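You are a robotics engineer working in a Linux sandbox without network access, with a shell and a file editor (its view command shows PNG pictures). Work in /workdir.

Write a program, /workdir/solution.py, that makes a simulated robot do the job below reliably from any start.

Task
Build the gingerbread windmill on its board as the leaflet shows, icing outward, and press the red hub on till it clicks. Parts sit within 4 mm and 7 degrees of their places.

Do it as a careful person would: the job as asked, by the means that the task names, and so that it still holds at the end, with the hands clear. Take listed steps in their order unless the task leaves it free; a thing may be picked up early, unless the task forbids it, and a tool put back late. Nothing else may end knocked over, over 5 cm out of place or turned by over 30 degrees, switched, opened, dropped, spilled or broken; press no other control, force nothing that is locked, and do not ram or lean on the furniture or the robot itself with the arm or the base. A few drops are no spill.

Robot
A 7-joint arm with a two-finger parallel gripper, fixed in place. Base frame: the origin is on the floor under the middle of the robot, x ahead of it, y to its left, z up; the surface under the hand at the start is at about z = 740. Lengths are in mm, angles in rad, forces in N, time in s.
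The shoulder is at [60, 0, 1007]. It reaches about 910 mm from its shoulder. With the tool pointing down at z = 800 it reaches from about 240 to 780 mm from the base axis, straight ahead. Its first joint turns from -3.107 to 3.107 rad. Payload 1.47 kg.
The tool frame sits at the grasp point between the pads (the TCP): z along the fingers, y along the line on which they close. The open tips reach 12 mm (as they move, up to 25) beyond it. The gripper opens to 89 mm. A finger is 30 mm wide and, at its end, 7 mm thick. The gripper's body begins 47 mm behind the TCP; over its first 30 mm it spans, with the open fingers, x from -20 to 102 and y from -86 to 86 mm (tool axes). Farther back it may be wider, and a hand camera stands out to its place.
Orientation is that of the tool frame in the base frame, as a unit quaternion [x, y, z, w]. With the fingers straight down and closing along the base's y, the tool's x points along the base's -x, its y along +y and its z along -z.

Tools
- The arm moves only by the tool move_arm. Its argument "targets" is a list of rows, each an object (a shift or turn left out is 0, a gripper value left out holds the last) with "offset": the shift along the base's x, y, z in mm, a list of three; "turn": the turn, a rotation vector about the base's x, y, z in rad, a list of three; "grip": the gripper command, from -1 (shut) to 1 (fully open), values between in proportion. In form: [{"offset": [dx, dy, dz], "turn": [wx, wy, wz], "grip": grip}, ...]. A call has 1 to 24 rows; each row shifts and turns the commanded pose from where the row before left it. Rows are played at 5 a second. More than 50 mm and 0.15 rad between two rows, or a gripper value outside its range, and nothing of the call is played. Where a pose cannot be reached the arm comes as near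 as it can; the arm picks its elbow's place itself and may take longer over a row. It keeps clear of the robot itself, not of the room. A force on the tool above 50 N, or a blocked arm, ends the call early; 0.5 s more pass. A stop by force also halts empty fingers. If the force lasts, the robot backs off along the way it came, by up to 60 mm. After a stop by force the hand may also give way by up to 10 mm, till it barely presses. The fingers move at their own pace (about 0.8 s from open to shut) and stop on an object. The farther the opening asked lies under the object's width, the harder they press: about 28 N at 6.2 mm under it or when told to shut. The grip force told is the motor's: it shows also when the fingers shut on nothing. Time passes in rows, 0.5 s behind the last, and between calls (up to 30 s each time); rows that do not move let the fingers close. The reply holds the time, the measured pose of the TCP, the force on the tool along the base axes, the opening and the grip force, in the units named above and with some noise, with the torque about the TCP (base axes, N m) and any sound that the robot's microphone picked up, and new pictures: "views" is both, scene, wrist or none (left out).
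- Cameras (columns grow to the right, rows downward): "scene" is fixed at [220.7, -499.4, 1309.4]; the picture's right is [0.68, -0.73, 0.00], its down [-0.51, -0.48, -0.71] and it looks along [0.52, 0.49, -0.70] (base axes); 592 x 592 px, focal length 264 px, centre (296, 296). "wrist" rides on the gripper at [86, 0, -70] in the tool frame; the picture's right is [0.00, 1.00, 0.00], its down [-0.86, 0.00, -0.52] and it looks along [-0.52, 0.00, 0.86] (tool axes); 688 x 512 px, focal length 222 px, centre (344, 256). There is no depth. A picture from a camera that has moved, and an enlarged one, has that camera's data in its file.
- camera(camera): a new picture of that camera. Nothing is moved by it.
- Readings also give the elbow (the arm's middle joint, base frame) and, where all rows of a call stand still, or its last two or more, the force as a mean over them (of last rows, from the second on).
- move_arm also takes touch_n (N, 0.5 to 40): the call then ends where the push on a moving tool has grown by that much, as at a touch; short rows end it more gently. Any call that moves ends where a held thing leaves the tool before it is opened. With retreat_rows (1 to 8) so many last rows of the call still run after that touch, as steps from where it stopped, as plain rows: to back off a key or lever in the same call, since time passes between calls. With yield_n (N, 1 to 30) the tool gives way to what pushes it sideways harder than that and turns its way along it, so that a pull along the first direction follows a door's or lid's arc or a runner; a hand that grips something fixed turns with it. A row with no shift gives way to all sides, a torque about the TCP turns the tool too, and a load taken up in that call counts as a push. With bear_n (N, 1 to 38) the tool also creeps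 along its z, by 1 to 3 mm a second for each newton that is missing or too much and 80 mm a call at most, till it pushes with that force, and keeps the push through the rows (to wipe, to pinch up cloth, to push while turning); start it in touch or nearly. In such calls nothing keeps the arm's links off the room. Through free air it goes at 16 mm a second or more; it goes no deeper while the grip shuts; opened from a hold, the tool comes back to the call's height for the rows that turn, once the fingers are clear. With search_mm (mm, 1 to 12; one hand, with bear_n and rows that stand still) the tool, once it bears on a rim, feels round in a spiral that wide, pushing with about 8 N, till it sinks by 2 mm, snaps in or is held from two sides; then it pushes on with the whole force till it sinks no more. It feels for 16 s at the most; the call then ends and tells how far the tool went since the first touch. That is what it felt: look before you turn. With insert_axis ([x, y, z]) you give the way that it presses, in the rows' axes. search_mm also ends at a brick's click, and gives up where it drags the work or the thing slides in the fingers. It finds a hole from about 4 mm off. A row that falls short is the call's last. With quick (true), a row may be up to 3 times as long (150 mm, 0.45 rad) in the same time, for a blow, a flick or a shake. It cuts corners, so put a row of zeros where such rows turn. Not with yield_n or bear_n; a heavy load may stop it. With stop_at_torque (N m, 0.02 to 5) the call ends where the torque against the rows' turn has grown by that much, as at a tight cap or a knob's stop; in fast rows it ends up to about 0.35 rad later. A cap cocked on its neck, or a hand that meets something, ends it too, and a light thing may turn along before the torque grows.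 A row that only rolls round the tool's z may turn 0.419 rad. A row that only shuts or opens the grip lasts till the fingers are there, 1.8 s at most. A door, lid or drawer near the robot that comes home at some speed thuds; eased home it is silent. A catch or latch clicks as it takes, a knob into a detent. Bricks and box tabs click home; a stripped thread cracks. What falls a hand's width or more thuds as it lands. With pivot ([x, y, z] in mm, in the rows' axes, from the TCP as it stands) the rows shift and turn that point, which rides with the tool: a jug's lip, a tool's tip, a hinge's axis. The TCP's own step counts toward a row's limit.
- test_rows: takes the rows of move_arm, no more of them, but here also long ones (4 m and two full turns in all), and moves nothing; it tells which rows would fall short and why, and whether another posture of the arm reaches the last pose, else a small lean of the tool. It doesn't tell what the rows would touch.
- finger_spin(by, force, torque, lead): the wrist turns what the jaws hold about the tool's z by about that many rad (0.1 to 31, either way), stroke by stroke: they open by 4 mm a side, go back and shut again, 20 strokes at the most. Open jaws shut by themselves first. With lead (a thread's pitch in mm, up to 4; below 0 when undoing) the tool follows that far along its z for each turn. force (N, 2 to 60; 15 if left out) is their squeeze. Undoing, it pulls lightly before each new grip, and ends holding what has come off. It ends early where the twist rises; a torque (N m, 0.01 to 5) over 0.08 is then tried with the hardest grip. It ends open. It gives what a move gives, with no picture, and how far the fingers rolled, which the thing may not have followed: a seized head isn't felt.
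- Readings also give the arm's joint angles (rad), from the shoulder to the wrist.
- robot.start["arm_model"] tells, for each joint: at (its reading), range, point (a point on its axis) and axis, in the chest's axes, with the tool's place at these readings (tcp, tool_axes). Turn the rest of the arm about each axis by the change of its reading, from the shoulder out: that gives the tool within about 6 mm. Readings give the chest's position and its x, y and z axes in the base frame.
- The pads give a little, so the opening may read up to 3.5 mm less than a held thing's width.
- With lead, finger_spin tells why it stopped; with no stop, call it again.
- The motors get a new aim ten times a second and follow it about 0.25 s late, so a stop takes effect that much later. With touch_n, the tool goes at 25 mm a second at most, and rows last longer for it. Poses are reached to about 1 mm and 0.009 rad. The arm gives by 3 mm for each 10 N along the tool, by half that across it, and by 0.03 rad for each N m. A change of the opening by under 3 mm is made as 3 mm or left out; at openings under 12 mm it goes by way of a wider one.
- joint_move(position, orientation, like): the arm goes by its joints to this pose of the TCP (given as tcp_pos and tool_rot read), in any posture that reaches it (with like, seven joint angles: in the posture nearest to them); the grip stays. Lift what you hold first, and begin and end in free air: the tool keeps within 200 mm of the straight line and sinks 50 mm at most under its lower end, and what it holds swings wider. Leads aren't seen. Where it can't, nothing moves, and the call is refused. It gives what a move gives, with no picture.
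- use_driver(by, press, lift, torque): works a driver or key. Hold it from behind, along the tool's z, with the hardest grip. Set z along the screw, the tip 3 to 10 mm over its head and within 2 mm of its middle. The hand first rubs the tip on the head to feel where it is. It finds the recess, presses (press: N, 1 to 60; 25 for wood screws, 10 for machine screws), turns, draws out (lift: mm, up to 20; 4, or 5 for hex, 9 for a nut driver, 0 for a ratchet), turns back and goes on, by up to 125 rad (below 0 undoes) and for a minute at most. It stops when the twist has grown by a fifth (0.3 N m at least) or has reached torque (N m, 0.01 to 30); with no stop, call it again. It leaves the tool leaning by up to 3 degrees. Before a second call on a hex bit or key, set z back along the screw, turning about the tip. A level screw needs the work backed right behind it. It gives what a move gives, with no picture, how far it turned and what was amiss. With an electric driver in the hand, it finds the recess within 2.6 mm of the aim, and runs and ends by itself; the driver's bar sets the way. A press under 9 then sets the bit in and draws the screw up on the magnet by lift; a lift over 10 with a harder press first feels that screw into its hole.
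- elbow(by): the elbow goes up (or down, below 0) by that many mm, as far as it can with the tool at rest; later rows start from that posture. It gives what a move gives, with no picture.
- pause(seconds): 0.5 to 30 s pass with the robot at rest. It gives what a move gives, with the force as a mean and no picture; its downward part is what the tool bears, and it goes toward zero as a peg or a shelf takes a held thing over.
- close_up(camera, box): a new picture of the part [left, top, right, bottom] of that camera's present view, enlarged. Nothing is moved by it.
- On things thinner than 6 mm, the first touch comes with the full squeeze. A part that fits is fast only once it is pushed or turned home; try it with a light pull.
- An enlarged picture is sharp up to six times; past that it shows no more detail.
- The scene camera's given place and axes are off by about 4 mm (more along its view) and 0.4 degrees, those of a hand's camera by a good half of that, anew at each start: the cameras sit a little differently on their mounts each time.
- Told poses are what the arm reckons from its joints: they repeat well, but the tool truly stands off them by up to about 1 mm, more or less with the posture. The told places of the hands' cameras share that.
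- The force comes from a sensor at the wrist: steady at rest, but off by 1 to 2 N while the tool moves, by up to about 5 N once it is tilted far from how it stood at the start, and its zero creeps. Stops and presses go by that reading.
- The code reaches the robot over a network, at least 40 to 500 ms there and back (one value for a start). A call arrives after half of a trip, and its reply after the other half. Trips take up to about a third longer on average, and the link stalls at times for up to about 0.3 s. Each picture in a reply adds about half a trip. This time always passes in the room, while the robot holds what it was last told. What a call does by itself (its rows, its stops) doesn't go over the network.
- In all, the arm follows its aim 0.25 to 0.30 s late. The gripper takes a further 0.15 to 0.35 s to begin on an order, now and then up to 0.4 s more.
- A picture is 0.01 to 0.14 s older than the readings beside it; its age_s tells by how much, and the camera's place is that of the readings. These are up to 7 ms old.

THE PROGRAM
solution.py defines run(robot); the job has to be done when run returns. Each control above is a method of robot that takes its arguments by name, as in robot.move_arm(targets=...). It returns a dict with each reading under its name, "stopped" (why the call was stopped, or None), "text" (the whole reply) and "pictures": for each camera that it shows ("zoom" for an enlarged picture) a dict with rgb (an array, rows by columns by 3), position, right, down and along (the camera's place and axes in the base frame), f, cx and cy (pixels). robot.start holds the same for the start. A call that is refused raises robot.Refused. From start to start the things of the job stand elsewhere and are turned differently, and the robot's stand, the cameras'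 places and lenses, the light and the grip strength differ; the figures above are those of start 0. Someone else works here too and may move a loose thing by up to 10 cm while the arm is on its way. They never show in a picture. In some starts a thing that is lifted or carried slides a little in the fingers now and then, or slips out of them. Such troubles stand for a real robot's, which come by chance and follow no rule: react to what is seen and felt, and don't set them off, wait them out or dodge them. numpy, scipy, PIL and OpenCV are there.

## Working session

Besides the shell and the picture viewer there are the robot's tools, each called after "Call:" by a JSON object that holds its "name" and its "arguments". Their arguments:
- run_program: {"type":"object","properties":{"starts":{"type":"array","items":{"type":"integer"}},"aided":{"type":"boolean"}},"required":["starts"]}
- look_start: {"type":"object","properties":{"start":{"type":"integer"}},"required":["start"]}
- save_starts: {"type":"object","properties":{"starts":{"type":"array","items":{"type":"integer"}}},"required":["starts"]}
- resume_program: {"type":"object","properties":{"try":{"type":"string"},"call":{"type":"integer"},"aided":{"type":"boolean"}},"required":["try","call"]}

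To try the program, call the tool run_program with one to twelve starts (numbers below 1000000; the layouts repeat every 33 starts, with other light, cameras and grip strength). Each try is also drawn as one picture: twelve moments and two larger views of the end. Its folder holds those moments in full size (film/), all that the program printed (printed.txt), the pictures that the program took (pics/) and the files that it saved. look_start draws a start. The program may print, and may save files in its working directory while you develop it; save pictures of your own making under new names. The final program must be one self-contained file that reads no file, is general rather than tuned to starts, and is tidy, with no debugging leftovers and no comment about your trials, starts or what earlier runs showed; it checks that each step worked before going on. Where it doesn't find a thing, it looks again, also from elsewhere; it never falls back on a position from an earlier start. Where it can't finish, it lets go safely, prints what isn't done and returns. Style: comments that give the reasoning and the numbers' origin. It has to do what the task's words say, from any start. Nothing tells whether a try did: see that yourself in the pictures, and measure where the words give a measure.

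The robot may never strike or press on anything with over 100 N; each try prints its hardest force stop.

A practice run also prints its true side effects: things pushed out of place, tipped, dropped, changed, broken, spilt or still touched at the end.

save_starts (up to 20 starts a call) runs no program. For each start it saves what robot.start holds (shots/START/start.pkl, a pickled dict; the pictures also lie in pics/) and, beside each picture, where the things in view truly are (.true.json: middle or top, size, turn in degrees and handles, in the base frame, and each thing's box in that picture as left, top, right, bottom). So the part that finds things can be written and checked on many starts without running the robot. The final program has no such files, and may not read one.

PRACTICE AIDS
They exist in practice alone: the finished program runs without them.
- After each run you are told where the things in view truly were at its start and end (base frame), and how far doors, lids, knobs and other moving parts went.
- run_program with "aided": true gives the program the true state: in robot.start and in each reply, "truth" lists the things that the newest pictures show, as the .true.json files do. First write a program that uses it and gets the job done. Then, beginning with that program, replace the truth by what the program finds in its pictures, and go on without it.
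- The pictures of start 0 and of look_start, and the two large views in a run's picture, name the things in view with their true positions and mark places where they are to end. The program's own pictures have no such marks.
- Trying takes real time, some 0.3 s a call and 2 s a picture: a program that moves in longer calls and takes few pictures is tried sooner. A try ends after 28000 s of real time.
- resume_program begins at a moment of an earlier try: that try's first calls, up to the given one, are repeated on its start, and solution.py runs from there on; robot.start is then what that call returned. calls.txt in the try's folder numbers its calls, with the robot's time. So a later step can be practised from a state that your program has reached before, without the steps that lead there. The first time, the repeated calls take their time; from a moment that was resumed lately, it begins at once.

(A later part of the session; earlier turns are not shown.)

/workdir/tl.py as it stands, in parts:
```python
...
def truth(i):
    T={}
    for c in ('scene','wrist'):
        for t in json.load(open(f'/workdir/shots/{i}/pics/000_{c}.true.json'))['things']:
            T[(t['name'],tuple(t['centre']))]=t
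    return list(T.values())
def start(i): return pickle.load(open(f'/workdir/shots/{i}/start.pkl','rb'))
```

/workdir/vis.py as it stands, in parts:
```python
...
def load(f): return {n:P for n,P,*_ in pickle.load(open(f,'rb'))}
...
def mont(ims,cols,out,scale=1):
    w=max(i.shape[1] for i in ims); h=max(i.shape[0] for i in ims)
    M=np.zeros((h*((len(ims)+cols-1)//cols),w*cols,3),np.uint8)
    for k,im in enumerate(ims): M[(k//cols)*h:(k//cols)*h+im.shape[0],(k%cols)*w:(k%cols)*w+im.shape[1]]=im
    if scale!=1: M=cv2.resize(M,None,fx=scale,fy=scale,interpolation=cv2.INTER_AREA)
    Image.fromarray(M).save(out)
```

```bash
cd /workdir; cat src/xlib.py dev.py tl.py vis.py mont.py
```

```text
import numpy as np, pickle
from scipy.spatial.transform import Rotation as Rot
np.set_printoptions(precision=2,suppress=True,linewidth=160)
def unit(v): v=np.array(v,float); return v/np.linalg.norm(v)
def rv(v): return Rot.from_rotvec(v).as_matrix()
CAMP=np.array([86.,0,-70]); CAMR=np.array([[0,1,0],[-0.8563,0,-0.5164],[-0.5164,0,0.8563]]).T
class X:
    def __init__(s,robot):
        s.r=robot; s.upd(robot.start); s.log=[]
    def upd(s,r):
        s.last=r; s.p=np.array(r['tcp_pos']); s.R=Rot.from_quat(r['tool_rot']).as_matrix(); return r
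    def show(s,tag=''):
        r=s.last; print(tag,'t',r['t'],'p',r['tcp_pos'],'q',r['joint angles'],'F',r['ft_force'],'T',r['torque'],'op',r['opening'],r['finger_force'],'stop',r['stopped'])
    def jm(s,p,R,like=None):
        kw={} if like is None else {'like':list(map(float,like))}
        try: s.upd(s.r.joint_move(position=list(map(float,p)),orientation=Rot.from_matrix(R).as_quat().tolist(),**kw)); return True
        except s.r.Refused as e: print('refused',e); return False
    def go(s,p,R=None,grip=None,step=45,**kw):
        R=s.R if R is None else R
        d=np.array(p)-s.p; w=Rot.from_matrix(R@s.R.T).as_rotvec()
        n=int(max(1,np.ceil(np.linalg.norm(d)/step),np.ceil(np.linalg.norm(w)/.14)))
        row={'offset':(d/n).tolist(),'turn':(w/n).tolist()}
        if grip is not None: row['grip']=grip
        while n>0:
            k=min(n,24); n-=k
            s.upd(s.r.move_arm(targets=[row]*k,**kw))
            if s.last['stopped']: break
        return s.last
    def campose(s,eye,at,down):
        a=unit(np.subtract(at,eye)); d=unit(np.array(down,float)-a*np.dot(a,down)); r=np.cross(d,a)
        R=np.stack([r,d,a],1)@CAMR.T
        return np.array(eye)-R@CAMP,R
    def zoom(s,at,half,cam='wrist'):
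        if cam=='wrist':
            c=s.p+s.R@CAMP; v=(s.R@CAMR).T@(np.array(at)-c); f,cx,cy,W,H=221.9,344,256,688,512
        else:
            P=s.r.start['pictures']['scene']; v=np.array([P['right'],P['down'],P['along']])@(np.array(at)-P['position']); f,cx,cy,W,H=P['f'],296,296,592,592
        u,w=f*v[0]/v[2]+cx,f*v[1]/v[2]+cy; h=half*f/v[2]; hw=h*W/H
        u=np.clip(u,hw,W-hw); w=np.clip(w,h,H-h)
        r=s.r.close_up(camera=cam,box=[float(u-hw),float(w-h),float(u+hw),float(w+h)])
        return r['pictures']['zoom']

class Kin:
    def __init__(s,start):
        m=start['arm_model']; C=np.array(start['chest axes']).T; o=np.array(start['chest position'])
        s.q0=np.array(m['at']); s.rng=np.array(m['range'])
        s.pt=np.array(m['point'])@C.T+o; s.ax=np.array([unit(C@a) for a in m['axis']])
        s.p0=C@m['tcp']+o; s.R0=Rot.from_matrix(C@np.array(m['tool_axes']).T).as_matrix()
        s.K=np.array([[[0,-a[2],a[1]],[a[2],0,-a[0]],[-a[1],a[0],0]] for a in s.ax]); s.K2=s.K@s.K
    def fk(s,q):
        d=q-s.q0; Rs=np.eye(3)+np.sin(d)[:,None,None]*s.K+(1-np.cos(d))[:,None,None]*s.K2
        R=np.eye(3); t=np.zeros(3); P=np.empty((7,3)); A=np.empty((7,3))
        for i in range(7):
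            P[i]=R@s.pt[i]+t; A[i]=R@s.ax[i]
            t=t+R@(s.pt[i]-Rs[i]@s.pt[i]); R=R@Rs[i]
        return R@s.p0+t,R@s.R0,P,A
    def ik(s,p,R,q,it=60,marg=.03):
        q=np.array(q,float)
        for _ in range(it):
            pp,RR,P,A=s.fk(q); e=np.r_[(p-pp)/300,Rot.from_matrix(R@RR.T).as_rotvec()]
            n=np.linalg.norm(e)
            if n<3e-4: return q
            J=np.vstack([np.cross(A,pp-P).T/300,A.T])
            dq=J.T@np.linalg.solve(J@J.T+np.eye(6)*(1e-5+.02*n*n),e)
            dq*=min(1,.4/np.abs(dq).max())
            q=np.clip(q+dq,s.rng[:,0]+marg,s.rng[:,1]-marg)
        return None
    def best(s,p,R,cur):
        az=np.arctan2(p[1],p[0]-60); out=[]
        for q3 in (0,-.6,.6):
          for q7 in (-2.4,0,2.4):
            q=s.ik(p,R,[az-q3*.5,.1,q3,1.4,0,1.3,q7])
            if q is not None: out.append((abs(q[2])+abs(q[4])*.5+max(0,abs(q[6])-2.6)*3+.05*np.abs(q-cur).sum(),tuple(q)))
        return np.array(min(out)[1]) if out else None
def jm(x,p,R):
    if not hasattr(x,'kin'): x.kin=Kin(x.r.start)
    q=x.kin.best(np.array(p,float),R,np.array(x.last['joint angles']))
    if q is None: print('no ik',p); return False
    return x.jm(p,R,q)
def view(x,at,az,el,dist,zmin=930,flip=False):
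    az,el=np.radians([az,el]); d=np.array([np.cos(az)*np.cos(el),np.sin(az)*np.cos(el),np.sin(el)])
    while True:
        p,R=x.campose(np.array(at)+d*dist,at,[-np.cos(az),-np.sin(az),0] if not flip else [np.cos(az),np.sin(az),0])
        if p[2]>=zmin: break
        dist+=5
    return jm(x,p,R)
def down(yaw):
    "tool down, tool x at yaw (deg)"
    a=np.radians(yaw); X_=np.array([np.cos(a),np.sin(a),0]); Z=np.array([0,0,-1.]); return np.stack([X_,np.cross(Z,X_),Z],1)
def grip(x,g,n=1): return x.upd(x.r.move_arm(targets=[{'grip':g}]*n))
import pickle,time
from vis import mont
exec(open('/workdir/dev_shapes.py').read())
exec(open('/workdir/src/c_tint.py').read()); exec(open('/workdir/src/d_vision.py').read())
np.set_printoptions(precision=2,suppress=True,linewidth=170)
def hand_solid(op):
    s=Solid(); g=op/2; tip=np.interp(op,[20,45,70,89],[25,23.5,18,12])
    for sg in (1,-1):
        s.box((-15.5,15.5),sorted((sg*g,sg*(g+7))),(tip-38,tip),'hand'); s.box((-9,9),sorted((sg*g,sg*(g+14))),(tip-40,tip-8),'hand')
        s.prism([[(sg*(g+1),tip-38),(sg*(g+18),tip-38),(sg*(50+op*.42),-38-op*.3),(sg*50,-85),(sg*8,-50)]],frame((0,0,0),EY,EX),-14,14,'hand')
    s.box((-20,27),(-51,51),(-75,-46),'hand')
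    return s.done()
def hiding(others):
    return lambda v:[Body('hand',hand_solid(v.opening),np.eye(4),HAND)]+others
def overlay(fit,vi,sc=1):
    v=fit.views[vi]; im=np.clip(v.rgb,0,255).astype(np.uint8).copy()
    if sc!=1: im=cv2.resize(im,None,fx=sc,fy=sc,interpolation=cv2.INTER_CUBIC)
    for p in fit.probes:
        if p.view is v:
            for px,t,c in zip(p.pixels,p.trust,p.contour):
                cv2.circle(im,tuple(np.round(((px+.5)*sc-.5)*8).astype(int)),8,((0,255,0) if c else (0,255,255)) if t>.15 else (255,0,255),-1,cv2.LINE_AA,3)
    return im
def shapefit(name,views,bodies,free,others,fixed=(),iters=4,sig=1.0,extra=[]):
    build=globals()[name]; p=P[name]; keys=[k for k in p if k not in fixed]; p0=np.array([p[k] for k in keys],float)
    for it in range(iters):
        s=build(p)
        for b in bodies: b.solid=s
        f=Fit(views,bodies+extra,free,hiding(others),search=False,passes=1 if it else 2)
        f.look(False)
        D=[build({**p,k:p[k]+.01}) for k in keys]
        n=len(f.sigma); sg=np.r_[f.sigma,np.full(len(keys),sig)]
        for q in f.probes:
            if q.body in bodies:
                g=q.gradient()@q.body.at(q.view.tool)[:3,:3]
                J=np.stack([np.sum(g*(d.a[q.edge]+(d.b-d.a)[q.edge]*q.share[:,None]-q.local),1)/.01 for d in D],1)
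            else: J=np.zeros((len(q.edge),len(keys)))
            q.J2=np.c_[q.J,J]
        moved=np.r_[np.zeros(n),np.array([p[k] for k in keys])-p0]; step=np.zeros(len(sg))
        for pat in ((4,3,2,1.5,1) if it<2 else (1.5,1,1,.8)):
            N=np.diag(sg**-2.); r=-moved/sg**2
            for q in f.probes:
                err=np.hypot(.2*q.view.f/q.depth,.5); fo,tr=q.match(q.J2@step,1.3*pat*err); w=tr*q.span/8/err**2
                N+=(q.J2.T*w)@q.J2; r+=(q.J2.T*w)@fo
            step=np.linalg.solve(N,r)
        for b,d in zip(f.free,step[:n].reshape(-1,6)): b.place=b.place@pose(d[:3],d[3:])
        for k,d in zip(keys,step[n:]): p[k]+=d
    sd=np.sqrt(np.diag(np.linalg.inv(N)))[n:]
    print(name,' '.join(f"{k}={p[k]:.2f}"+(f"({s:.1f})" if s>.25 else '') for k,s in zip(keys,sd)))
    for b in bodies: b.solid=build(p)
    return Fit(views,bodies+extra,free,hiding(others),search=False,passes=2)
def S6(t,r): return np.r_[np.broadcast_to(t,3),np.broadcast_to(r,3)*DEG].astype(float)
def show(b): 
    d=twist(b.place); print(b.name,d[:3],d[3:]/DEG)
import json,pickle,numpy as np
def truth(i):
    T={}
    for c in ('scene','wrist'):
        for t in json.load(open(f'/workdir/shots/{i}/pics/000_{c}.true.json'))['things']:
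            T[(t['name'],tuple(t['centre']))]=t
    return list(T.values())
def start(i): return pickle.load(open(f'/workdir/shots/{i}/start.pkl','rb'))
import pickle,numpy as np,cv2
from PIL import Image
def load(f): return {n:P for n,P,*_ in pickle.load(open(f,'rb'))}
def proj(P,X):
    v=(np.asarray(X,float)-P['position'])@np.array([P['right'],P['down'],P['along']]).T
    return np.stack([P['f']*v[...,0]/v[...,2]+P['cx'],P['f']*v[...,1]/v[...,2]+P['cy']],-1)
def rect(P,o,ex,ey,xr,yr,s,grid=10):
    xs=np.arange(xr[0],xr[1],1/s); ys=np.arange(yr[1],yr[0],-1/s)
    X=np.array(o,float)+xs[None,:,None]*np.array(ex,float)+ys[:,None,None]*np.array(ey,float)
    uv=(proj(P,X)-.5).astype(np.float32)
    im=cv2.remap(P['rgb'],uv[...,0],uv[...,1],cv2.INTER_CUBIC)
    if grid:
        g=im.copy()
        for x in range(int(np.ceil(xr[0]/grid))*grid,int(xr[1]),grid):
            c=int(round((x-xr[0])*s)); cv2.line(g,(c,0),(c,im.shape[0]),(0,255,255),1); cv2.putText(im,str(x),(c+2,12),0,.4,(255,255,0),1);cv2.putText(g,str(x),(c+2,12),0,.4,(255,255,0),1)
        for y in range(int(np.ceil(yr[0]/grid))*grid,int(yr[1]),grid):
            c=int(round((yr[1]-y)*s)); cv2.line(g,(0,c),(im.shape[1],c),(0,255,255),1); cv2.putText(im,str(y),(2,c-2),0,.4,(255,255,0),1);cv2.putText(g,str(y),(2,c-2),0,.4,(255,255,0),1)
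        im=cv2.addWeighted(im,.7,g,.3,0)
    return im
def mont(ims,cols,out,scale=1):
    w=max(i.shape[1] for i in ims); h=max(i.shape[0] for i in ims)
    M=np.zeros((h*((len(ims)+cols-1)//cols),w*cols,3),np.uint8)
    for k,im in enumerate(ims): M[(k//cols)*h:(k//cols)*h+im.shape[0],(k%cols)*w:(k%cols)*w+im.shape[1]]=im
    if scale!=1: M=cv2.resize(M,None,fx=scale,fy=scale,interpolation=cv2.INTER_AREA)
    Image.fromarray(M).save(out)
import sys,glob
from PIL import Image
out=sys.argv[1]; cols=int(sys.argv[2]); fs=sys.argv[3:]
ims=[Image.open(f).convert('RGB') for f in fs]
w=max(i.size[0] for i in ims); h=max(i.size[1] for i in ims)
M=Image.new('RGB',(w*cols,h*((len(ims)+cols-1)//cols)))
for k,im in enumerate(ims): M.paste(im,((k%cols)*w,(k//cols)*h))
M.save(out)
```

View /workdir/start0/pics/000_scene.png

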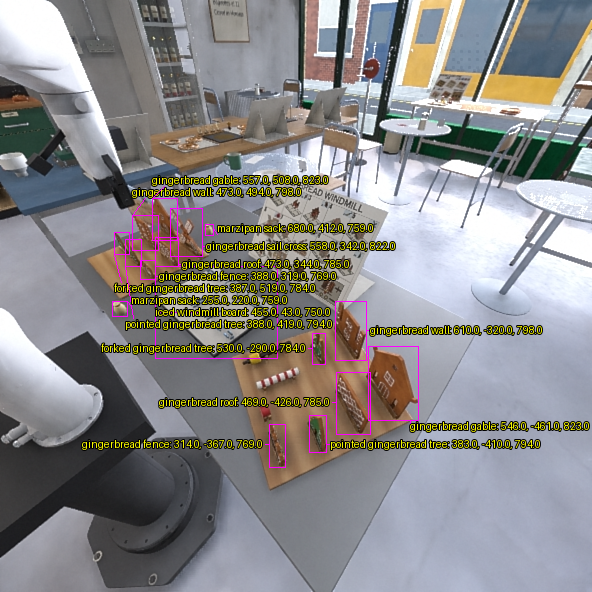

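```bash
cd /workdir; ls v | head -80; ls runs; cat shots/0/pics/000_wrist.true.json | head -60
```

```text
a.png
b.png
c.png
m_s.png
m_w.png
003_start0
004_start0
005_start0
006_start0
007_start0
008_start0
009_start0
{"time_s": 0.0, "things": [{"name": "iced windmill board", "centre": [455.0, 43.0, 750.0], "size": [300.0, 220.0, 21.0], "yaw": 91.0, "tilt": 0, "foot_top_z": [740.0, 761.0], "box": [184, 169, 361, 277]}, {"name": "gingerbread wall", "centre": [473.0, 494.0, 798.0], "size": [110.0, 7.0, 100.0], "yaw": -90.0, "tilt": 0, "foot_top_z": [748.0, 848.0], "box": [483, 236, 586, 268]}, {"name": "gingerbread gable", "centre": [557.0, 508.0, 823.0], "size": [133.0, 7.0, 150.0], "yaw": -90.0, "tilt": 0, "foot_top_z": [748.0, 898.0], "box": [476, 272, 573, 328]}, {"name": "gingerbread roof", "centre": [473.0, 344.0, 785.0], "size": [100.0, 7.0, 74.0], "yaw": -90.0, "tilt": 0, "foot_top_z": [748.0, 822.0], "box": [410, 237, 480, 259]}, {"name": "forked gingerbread tree", "centre": [387.0, 519.0, 784.0], "size": [60.0, 7.0, 72.0], "yaw": -90.0, "tilt": 0, "foot_top_z": [748.0, 820.0], "box": [526, 193, 588, 211]}, {"name": "pointed gingerbread tree", "centre": [388.0, 419.0, 794.0], "size": [60.0, 7.0, 92.0], "yaw": -90.0, "tilt": 0, "foot_top_z": [748.0, 840.0], "box": [470, 193, 523, 215]}, {"name": "gingerbread fence", "centre": [388.0, 319.0, 769.0], "size": [66.0, 7.0, 43.0], "yaw": -90.0, "tilt": 0, "foot_top_z": [748.0, 791.0], "box": [413, 194, 459, 205]}, {"name": "marzipan sack", "centre": [680.0, 412.0, 759.0], "size": [28.0, 28.0, 38.0], "yaw": -41.0, "tilt": 0, "foot_top_z": [740.0, 778.0]}, {"name": "gingerbread wall", "centre": [610.0, -320.0, 798.0], "size": [110.0, 7.0, 100.0], "yaw": -114.0, "tilt": 0, "foot_top_z": [748.0, 848.0], "box": [60, 287, 161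, 334]}, {"name": "gingerbread gable", "centre": [546.0, -461.0, 823.0], "size": [133.0, 7.0, 150.0], "yaw": -114.0, "tilt": 0, "foot_top_z": [748.0, 898.0], "box": [0, 262, 85, 316]}, {"name": "gingerbread roof", "centre": [469.0, -426.0, 785.0], "size": [100.0, 7.0, 74.0], "yaw": -114.0, "tilt": 0, "foot_top_z": [748.0, 822.0], "box": [0, 228, 76, 267]}, {"name": "forked gingerbread tree", "centre": [530.0, -290.0, 784.0], "size": [60.0, 7.0, 72.0], "yaw": -114.0, "tilt": 0, "foot_top_z": [748.0, 820.0], "box": [92, 259, 147, 287]}, {"name": "pointed gingerbread tree", "centre": [383.0, -410.0, 794.0], "size": [60.0, 7.0, 92.0], "yaw": -114.0, "tilt": 0, "foot_top_z": [748.0, 840.0], "box": [0, 187, 43, 207]}, {"name": "gingerbread fence", "centre": [314.0, -367.0, 769.0], "size": [66.0, 7.0, 43.0], "yaw": -114.0, "tilt": 0, "foot_top_z": [748.0, 791.0], "box": [0, 145, 42, 165]}, {"name": "marzipan sack", "centre": [255.0, 220.0, 759.0], "size": [28.0, 28.0, 38.0], "yaw": -117.0, "tilt": 0, "foot_top_z": [740.0, 778.0], "box": [372, 93, 394, 117]}, {"name": "gingerbread sail cross", "centre": [558.0, 342.0, 822.0], "size": [147.0, 7.0, 147.0], "yaw": -90.0, "tilt": 0, "foot_top_z": [748.0, 895.0], "box": [394, 275, 493, 327]}]}
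```

```bash
cd /workdir; ls runs/00[345]*/pics; ls pics | head; python3 - <<'E'
from tl import *
for i in range(33):
    T=truth(i)
    b=[t for t in T if 'windmill board' in t['name']]
    g=[t for t in T if 'gable' in t['name']]
    s=[t for t in T if 'sack' in t['name']]
    f=lambda t:"(%d,%d|%d)"%(t['centre'][0],t['centre'][1],t['yaw'])
    print(i,'board',*map(f,b),'gables',*map(f,g),'sacks',*["(%d,%d,%d t%d)"%(*t['centre'],t['tilt']) for t in s], 'scene',np.round(start(i)['pictures']['scene']['position']).astype(int).tolist())
E
```

```text
runs/003_start0/pics:
000_scene.json
000_scene.png
000_wrist.json
000_wrist.png
001_zoom.json
001_zoom.png
002_zoom.json
002_zoom.png
003_zoom.json
003_zoom.png
004_zoom.json
004_zoom.png
005_zoom.json
005_zoom.png
006_zoom.json
006_zoom.png
007_zoom.json
007_zoom.png
008_zoom.json
008_zoom.png
009_zoom.json
009_zoom.png

runs/004_start0/pics:
000_scene.json
000_scene.png
000_wrist.json
000_wrist.png
002_wrist.json
002_wrist.png
003_scene.json
003_scene.png
004_zoom.json
004_zoom.png
005_zoom.json
005_zoom.png
006_zoom.json
006_zoom.png
007_zoom.json
007_zoom.png

runs/005_start0/pics:
000_scene.json
000_scene.png
000_wrist.json
000_wrist.png
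002_wrist.json
002_wrist.png
003_zoom.json
003_zoom.png
004_zoom.json
004_zoom.png
005_zoom.json
005_zoom.png
006_zoom.json
006_zoom.png
007_zoom.json
007_zoom.png
008_zoom.json
008_zoom.png
009_zoom.json
009_zoom.png
010_zoom.json
010_zoom.png
011_zoom.json
011_zoom.png
012_zoom.json
012_zoom.png
014_zoom.json
014_zoom.png
015_zoom.json
015_zoom.png
016_zoom.json
016_zoom.png
017_zoom.json
017_zoom.png
0 board (455,43|91) gables (557,508|-90) (546,-461|-114) sacks (680,412,759 t0) (255,220,759 t0) scene [221, -499, 1309]
1 board (348,381|52) gables (191,790|-53) (745,175|-50) sacks (20,558,767 t0) (31,645,767 t0) scene [220, 650, 1469]
2 board (516,411|45) gables (208,752|-41) (829,186|-41) sacks (47,530,767 t0) (291,297,759 t0) scene [400, -649, 1470]
3 board (356,452|-143) gables (139,787|-45) (742,173|-53) sacks (-77,703,759 t0) (72,803,767 t0) scene [400, 650, 1309]
4 board (492,255|-44) gables (296,662|-40) (875,36|-43) sacks (107,388,759 t0) (266,411,767 t0) scene [220, 500, 1469]
5 board (523,-58|14) gables (690,361|-98) (598,-536|-112) sacks (306,33,759 t0) (473,421,767 t0) scene [400, -649, 1309]
6 board (452,-18|-89) gables (633,400|-89) (610,-457|-91) sacks (269,109,759 t0) (306,259,759 t0) scene [220, 649, 1309]
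7 board (515,45|-90) gables (678,485|-83) (714,-347|-63) sacks (459,370,767 t0) (370,143,759 t0) scene [220, -649, 1309]
8 board (357,354|-46) gables (237,805|-45) (798,239|-28) sacks (-45,520,759 t0) (118,459,759 t0) scene [50, 500, 1469]
9 board (364,426|58) gables (139,787|-45) (800,246|-44) sacks (-80,713,759 t0) (14,461,754 t90) scene [400, 649, 1469]
10 board (390,38|-93) gables (556,445|-93) (536,-368|-89) sacks (413,537,759 t0) (291,421,767 t0) scene [50, 649, 1469]
11 board (488,-49|13) gables (534,348|-89) (580,-531|-105) sacks (424,486,759 t0) (343,454,759 t0) scene [51, 499, 1310]
12 board (444,-101|-20) gables (562,308|-89) (542,-556|-89) sacks (335,275,767 t0) (478,394,759 t0) scene [220, 649, 1310]
13 board (531,-45|172) gables (635,443|-96) (597,-464|-97) sacks (350,434,767 t0) (287,213,759 t0) scene [51, -649, 1310]
14 board (452,291|-36) gables (223,733|-39) (838,101|-40) sacks (236,258,759 t0) (276,516,767 t0) scene [50, 650, 1309]
15 board (484,1|2) gables (593,516|-74) (674,-370|-88) sacks (464,155,759 t0) (369,383,767 t0) scene [220, 649, 1469]
16 board (394,435|-143) gables (161,762|-45) (737,246|-29) sacks (310,768,759 t0) (102,426,767 t0) scene [400, -498, 1469]
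17 board (382,-63|-87) gables (621,342|-108) (570,-468|-88) sacks (499,354,767 t0) (569,-50,759 t0) scene [50, -500, 1469]
18 board (498,-71|-85) gables (620,344|-93) (602,-499|-95) sacks (353,347,767 t0) (484,174,767 t0) scene [220, -649, 1309]
19 board (502,-151|-92) gables (628,274|-87) (617,-589|-82) sacks (337,-70,759 t0) (291,58,759 t0) scene [220, -649, 1469]
20 board (530,-74|-171) gables (608,316|-90) (655,-487|-81) sacks (673,395,759 t0) (285,356,754 t90) scene [51, -649, 1310]
21 board (443,-11|-95) gables (555,408|-90) (535,-477|-99) sacks (664,374,759 t0) (256,425,759 t0) scene [220, -649, 1469]
22 board (533,-183|-167) gables (690,263|-107) (664,-571|-83) sacks (721,123,754 t90) (431,160,767 t0) scene [400, -500, 1309]
23 board (498,-15|-86) gables (647,453|-91) (635,-499|-107) sacks (427,247,767 t0) (322,193,759 t0) scene [51, -499, 1469]
24 board (502,-60|-88) gables (674,358|-102) (655,-465|-78) sacks (330,-111,759 t0) (301,17,759 t0) scene [221, 499, 1309]
25 board (559,462|-40) gables (245,752|-45) (847,186|-30) sacks (355,394,759 t0) (100,453,759 t0) scene [50, 650, 1469]
26 board (543,-108|92) gables (567,370|-78) (542,-516|-87) sacks (363,16,759 t0) (391,169,767 t0) scene [51, -649, 1310]
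27 board (500,281|-48) gables (271,696|-37) (878,49|-50) sacks (297,393,767 t0) (466,72,759 t0) scene [400, 650, 1309]
28 board (470,-84|174) gables (552,301|-88) (639,-501|-93) sacks (424,255,767 t0) (363,407,759 t0) scene [221, -649, 1309]
29 board (474,-36|11) gables (609,355|-97) (585,-422|-85) sacks (250,191,759 t0) (563,498,759 t0) scene [51, 499, 1310]
30 board (475,344|43) gables (159,738|-36) (830,119|-57) sacks (148,425,767 t0) (240,328,759 t0) scene [50, 650, 1469]
31 board (439,41|97) gables (622,464|-96) (599,-432|-101) sacks (331,290,767 t0) (417,484,767 t0) scene [220, 499, 1469]
32 board (445,412|49) gables (239,788|-46) (807,150|-47) sacks (239,350,759 t0) (328,240,759 t0) scene [51, 500, 1309]
```

```bash
cd /workdir; python3 mont.py v/a.png 3 runs/004_start0/pics/00[4-7]_zoom.png runs/004_start0/pics/002_wrist.png runs/005_start0/pics/002_wrist.png; python3 -c "
from PIL import Image; print(Image.open('/workdir/v/a.png').size)"
```

```text
(2064, 1024)
```

View /workdir/v/a.png

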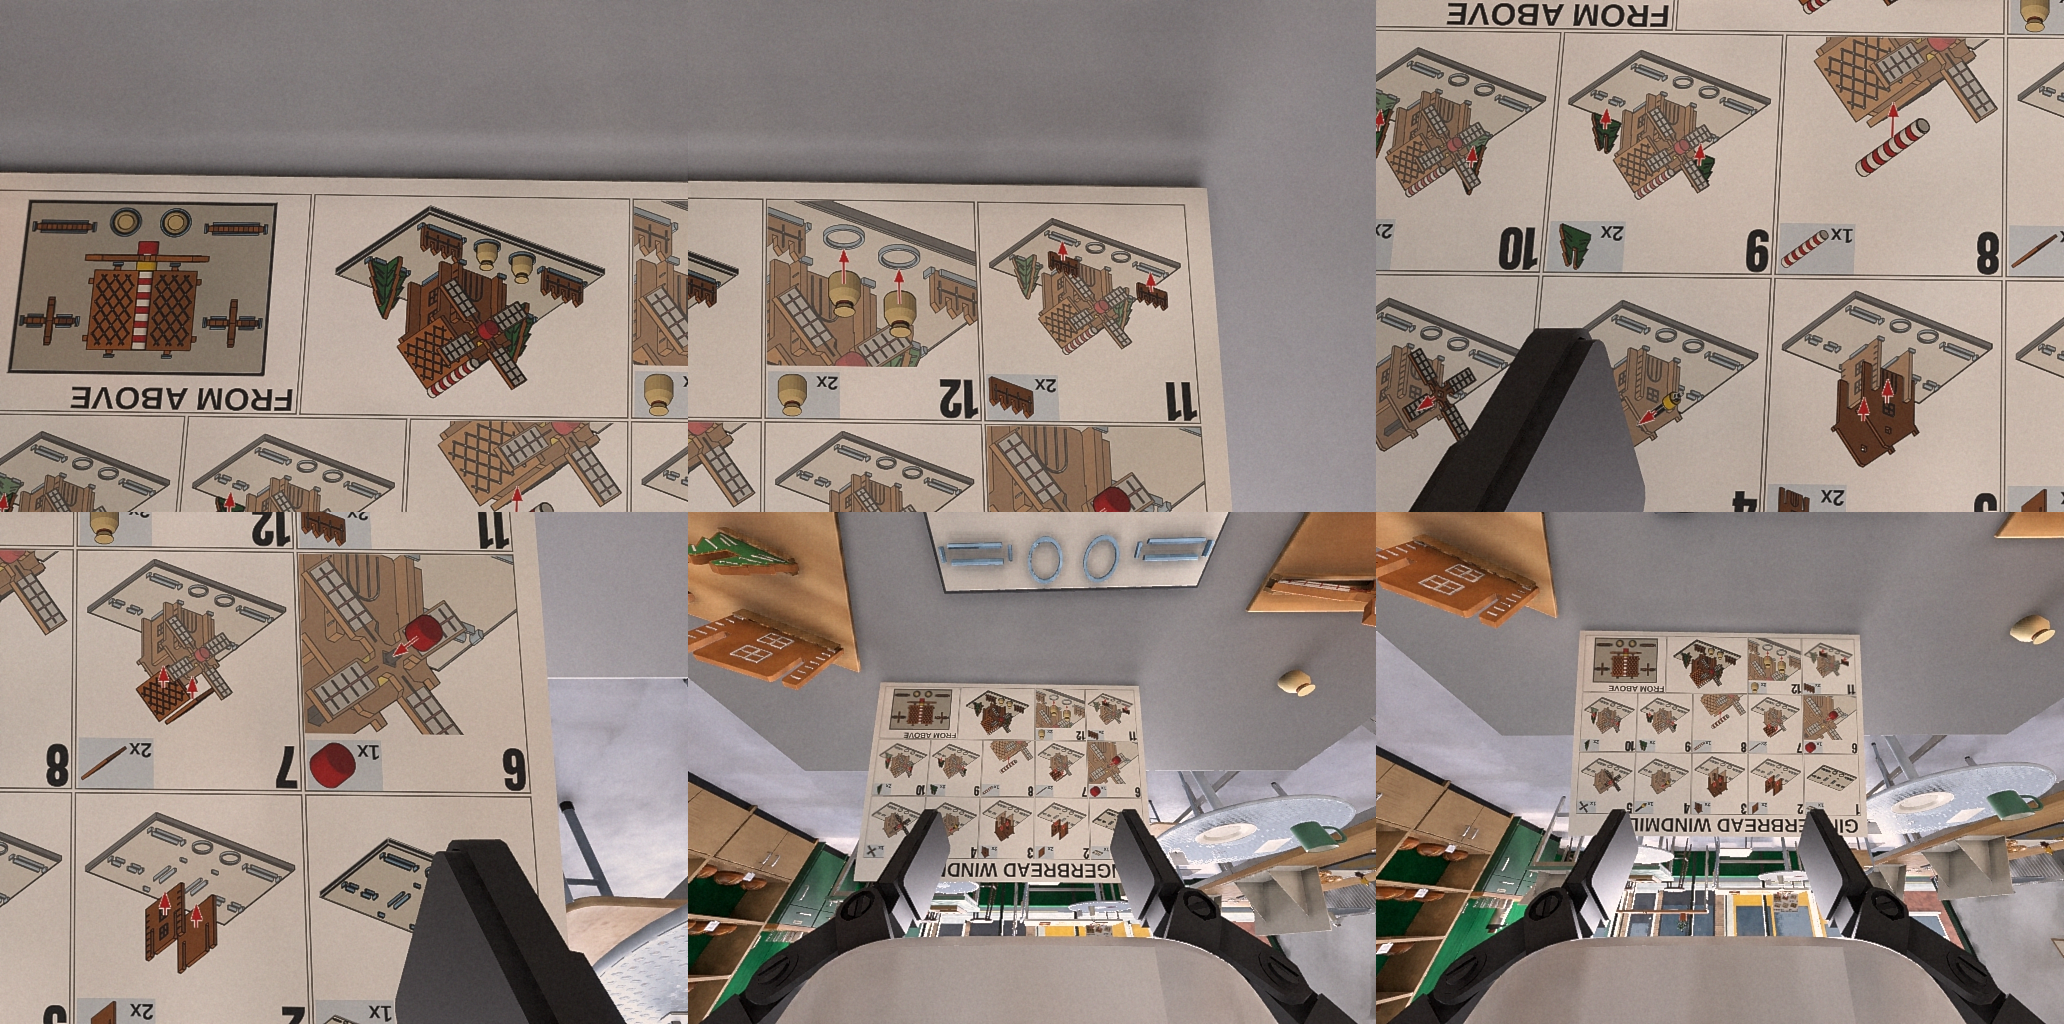

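```bash
cd /workdir; python3 - <<'E'
import pickle,numpy as np
from tl import *
for r in ('006','007','008','009'):
    L=pickle.load(open(f'runs/{r}_start0/L.pkl','rb')); print(r,[l[0] for l in L])
for i in range(0,33,3):
    s=start(i); print(i,s['chest position'],np.round(s['chest axes'][0],3),s['tcp_pos'],s['joint angles'])
print(start(0)['arm_model']); print(start(0).keys())
E
cat m1.py | head -40
```

```text
006 ['board_180', 'boardc_180', 'boardt_180', 'boardf_180', 'board_90', 'boardc_90', 'boardt_90', 'boardf_90', 'board_-90', 'boardc_-90', 'board_0', 'boardc_0', 'board_135', 'boardc_135', 'board_-45', 'boardc_-45', 'wall_180_473', 'gable_180_473', 'roof_180_473', 'fork_180_473', 'point_180_473', 'fence_180_473', 'sail_180_473', 'wall_180_400', 'gable_180_400', 'roof_180_400', 'fork_180_400', 'point_180_400', 'fence_180_400', 'sail_180_400', 'wall_120_473', 'gable_120_473', 'roof_120_473', 'fork_120_473', 'point_120_473', 'fence_120_473', 'sail_120_473', 'wall_-100_473', 'gable_-100_473', 'roof_-100_473', 'fork_-100_473', 'point_-100_473', 'fence_-100_473', 'sail_-100_473', 'wall_-20_473', 'gable_-20_473', 'roof_-20_473', 'fork_-20_473', 'point_-20_473', 'fence_-20_473', 'sail_-20_473', 'axle_150', 'candy_150', 'hub_150', 'axle_66', 'candy_66', 'hub_66', 'axle_-114', 'candy_-114', 'hub_-114', 'axle_100', 'candy_100', 'hub_100']
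007 ['gy1', 'gw1', 'gy0', 'gw0', 'gy-0.55', 'gw-0.55', 'gy-0.84', 'gw-0.84', 'gybig', 'gx', 'gxbig', 'wall_hand', 'wall_handz', 'wall_-47', 'wall_133', 'gable_hand', 'gable_handz', 'gable_-47', 'gable_133', 'roof_hand', 'roof_handz', 'roof_-47', 'roof_133', 'fork_hand', 'fork_handz', 'fork_-47', 'fork_133', 'point_hand', 'point_handz', 'point_-47', 'point_133', 'fence_hand', 'fence_handz', 'fence_-47', 'fence_133', 'sail_hand', 'sail_handz', 'sail_-47', 'sail_133']
008 ['gy1', 'gy0', 'gy-0.55', 'gy-0.84', 'gybig', 'gx', 'gxbig', 'wall_hand', 'wall_handz', 'wall_-47', 'wall_133', 'gable_hand', 'gable_handz', 'gable_-47', 'gable_133']
009 ['sack_-10', 'sack_90', 'sack_-60', 'trayA_180', 'trayA_-90', 'trayA_20', 'trayB_180', 'trayB_90', 'trayB_20', 'hubhole']
0 [-0.1, 0.0, 1006.8] [1. 0. 0.] [363.5, 161.9, 1072.1] [1.0, -0.504, -0.391, 2.173, -0.187, 1.443, -2.464]
3 [0.1, 0.0, 1007.0] [1. 0. 0.] [67.3, 470.8, 1054.5] [1.494, -0.031, 0.059, 1.824, 0.002, 1.347, -1.588]
6 [0.0, 0.1, 1007.1] [1. 0. 0.] [459.5, 57.2, 1042.9] [1.581, -0.742, -1.054, 2.046, -0.628, 1.532, -2.443]
9 [0.1, -0.1, 1006.9] [1. 0. 0.] [442.5, 135.8, 1016.6] [1.646, -0.593, -1.051, 2.119, -0.518, 1.377, -2.351]
12 [-0.2, -0.2, 1006.9] [1. 0. 0.] [411.1, -213.0, 1049.6] [-0.735, -0.237, 0.168, 2.049, 0.042, 1.325, 2.56]
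15 [0.1, 0.0, 1007.1] [1. 0. 0.] [424.1, -184.9, 1085.0] [-0.754, -0.244, 0.244, 1.95, 0.059, 1.429, 2.618]
18 [-0.1, -0.1, 1007.0] [1. 0. 0.] [384.6, 174.6, 1038.7] [1.1, -0.436, -0.499, 2.201, -0.209, 1.335, -2.45]
21 [-0.1, 0.1, 1007.0] [1. 0. 0.] [441.5, 137.6, 1022.0] [1.641, -0.59, -1.038, 2.11, -0.51, 1.384, -2.351]
24 [-0.1, 0.2, 1007.1] [1. 0. 0.] [214.9, -288.1, 989.4] [-1.082, -0.504, 0.003, 2.449, 0.002, 1.199, 2.059]
27 [-0.2, 0.0, 1007.1] [1. 0. 0.] [305.3, 352.1, 1067.3] [0.944, -0.169, 0.017, 1.936, 0.003, 1.377, -2.182]
30 [0.1, -0.2, 1007.0] [1. 0. 0.] [233.5, 343.4, 1017.7] [1.072, -0.316, 0.026, 2.215, 0.009, 1.241, -2.047]
{'at': [1.00042, -0.5037, -0.39043, 2.17206, -0.18623, 1.44391, -2.46458], 'range': [[-3.05433, 3.05433], [-2.02458, 2.05949], [-3.05433, 3.05433], [-0.05236, 3.15905], [-3.05433, 3.05433], [-1.65806, 3.10669], [-3.05433, 3.05433]], 'point': [[60.0, 0.0, 0.0], [60.0, 0.0, 0.0], [-16.4, -119.0, 256.6], [23.4, -94.0, 280.0], [304.4, 114.1, 312.0], [304.4, 114.1, 312.0], [363.5, 161.7, 214.9]], 'axis': [[0.0, 0.0, 1.0], [-0.8417, 0.54, 0.0], [-0.2607, -0.4063, 0.8758], [-0.5984, 0.7799, 0.1837], [0.7722, 0.6225, -0.1274], [-0.6276, 0.7785, 0.0001], [-0.0007, -0.0005, -1.0]], 'slides': [False, False, False, False, False, False, False], 'tcp': [363.4, 161.7, 65.1], 'tool_axes': [[-1.0, -0.0015, 0.0007], [-0.0015, 1.0, -0.0005], [-0.0007, -0.0005, -1.0]]}
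dict_keys(['stopped', 'text', 't', 'tcp_pos', 'tool_rot', 'ft_force', 'torque', 'opening', 'finger_force', 'joint angles', 'elbow', 'chest position', 'chest axes', 'pictures', 'arm_model'])
from dev import *
A=pickle.load(open('runs/006_start0/L.pkl','rb'))
mount=Body('mount',None,MOUNT.copy(),HAND); w=np.array([1.08,.99,.93])
V={a[0]:View(a[1],mount,None,89,w) for a in A}
P['board'].update(T=14,it=.3,iw=146,id=106,rh=7,g=4.2,we=55.8,tx=108,to=17,tl=9,sl2=6,te=30.8,fx=103,fe=33.8,r0=15.4,r1=18.6,ch=4.8)
B=Body('board',board(P['board']),pose((455.5,43,754),EZ*91*DEG))
vs=[v for k,v in V.items() if k.startswith('board')]
fr={B:S6((2,2,2),(.1,.1,1)),mount:S6(3,.25)}
f=Fit(vs,[B],fr,hiding([]))
f=shapefit('board',vs,[B],fr,[],fixed=('W','D','wx','wy','ty','fy','cx','cy','fx','tx')); show(B); print(f.support[B],twist(inv(MOUNT)@mount.place)*[1,1,1,57.3,57.3,57.3])
parts={'wall':(473,494,748),'gable':(557,508,748),'roof':(473,344,748),'fork':(387,519,748),'point':(388,419,748),'fence':(388,319,748),'sail':(558,342,821.7)}
Bs={n:Body(n,globals()[n](P[n]),pose(c,EZ*-90*DEG)) for n,c in parts.items()}
racks=[Body('rack',Solid().box((-70 if n=='sail' else -Bs[n].solid.high[0]+3,70 if n=='sail' else Bs[n].solid.high[0]-3),(-9,9),(0,17 if n in('wall','gable','roof','sail') else 12),'wood').done(),pose((c[0],c[1],748),EZ*-90*DEG)) for n,c in parts.items()]
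D={a[0]:a for a in pickle.load(open('runs/007_start0/L.pkl','rb'))}
D.update({a[0]:a for a in pickle.load(open('runs/008_start0/L.pkl','rb'))})
ims=[]
for n,b in Bs.items():
    vs=[v for k,v in V.items() if k.startswith(n)]
    oth=list(Bs.values())+racks
    f=Fit(vs,[b],{b:S6(1.5,.5)},hiding(oth)); 
    bodies=[b]; free={b:S6(1.5,.5)}
    h=P[n].get('H',140)
    for yaw in (-47,133):
        _,Pc,p,R,q,op=D[f'{n}_{yaw}']; T=np.eye(4); T[:3,:3]=R; T[:3,3]=p
        m=Body('m',None,frame(Pc['position'],Pc['right'],Pc['along'])); v=View(Pc,m,T,7)
        hb=Body(n,b.solid,frame((55 if n=='sail' else 0,0,(h+5 if n!='sail' else 71.3)+3),EX,-EZ),HAND)
        g=Fit([v],[hb],{hb:S6(3,1)},hiding([]))
        hb.place=hb.at(T); hb.parent=None
        # park each such view far from the others
        off=pose((0,0,3000+yaw*10)); hb.place=off@hb.place; m.place=off@m.place; v.tool=off@T
        vs.append(v); bodies.append(hb); free[hb]=S6(3,1)
    f=shapefit(n,vs,bodies,free,[o for o in oth if o is not b],fixed=('W','t')); show(b); print([round(f.support[x],2) for x in bodies])
    ims.append(overlay(f,len(vs)-2)[:512]); 
mont(ims,4,'v/a.png',.8)
pickle.dump((mount.place,w,P),open('cal0.pkl','wb'))
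```

```bash
cd /workdir; python3 - <<'E'
from vis import *
A=load('runs/006_start0/L.pkl'); B=load('runs/009_start0/L.pkl')
mont([A[k]['rgb'] for k in ('axle_150','axle_66','hub_150','hub_66','candy_150')]+[B[k]['rgb'] for k in ('hubhole','trayB_180','trayA_180','trayB_20')],3,'v/a.png',.95)
E
```

```text
(no output)
```

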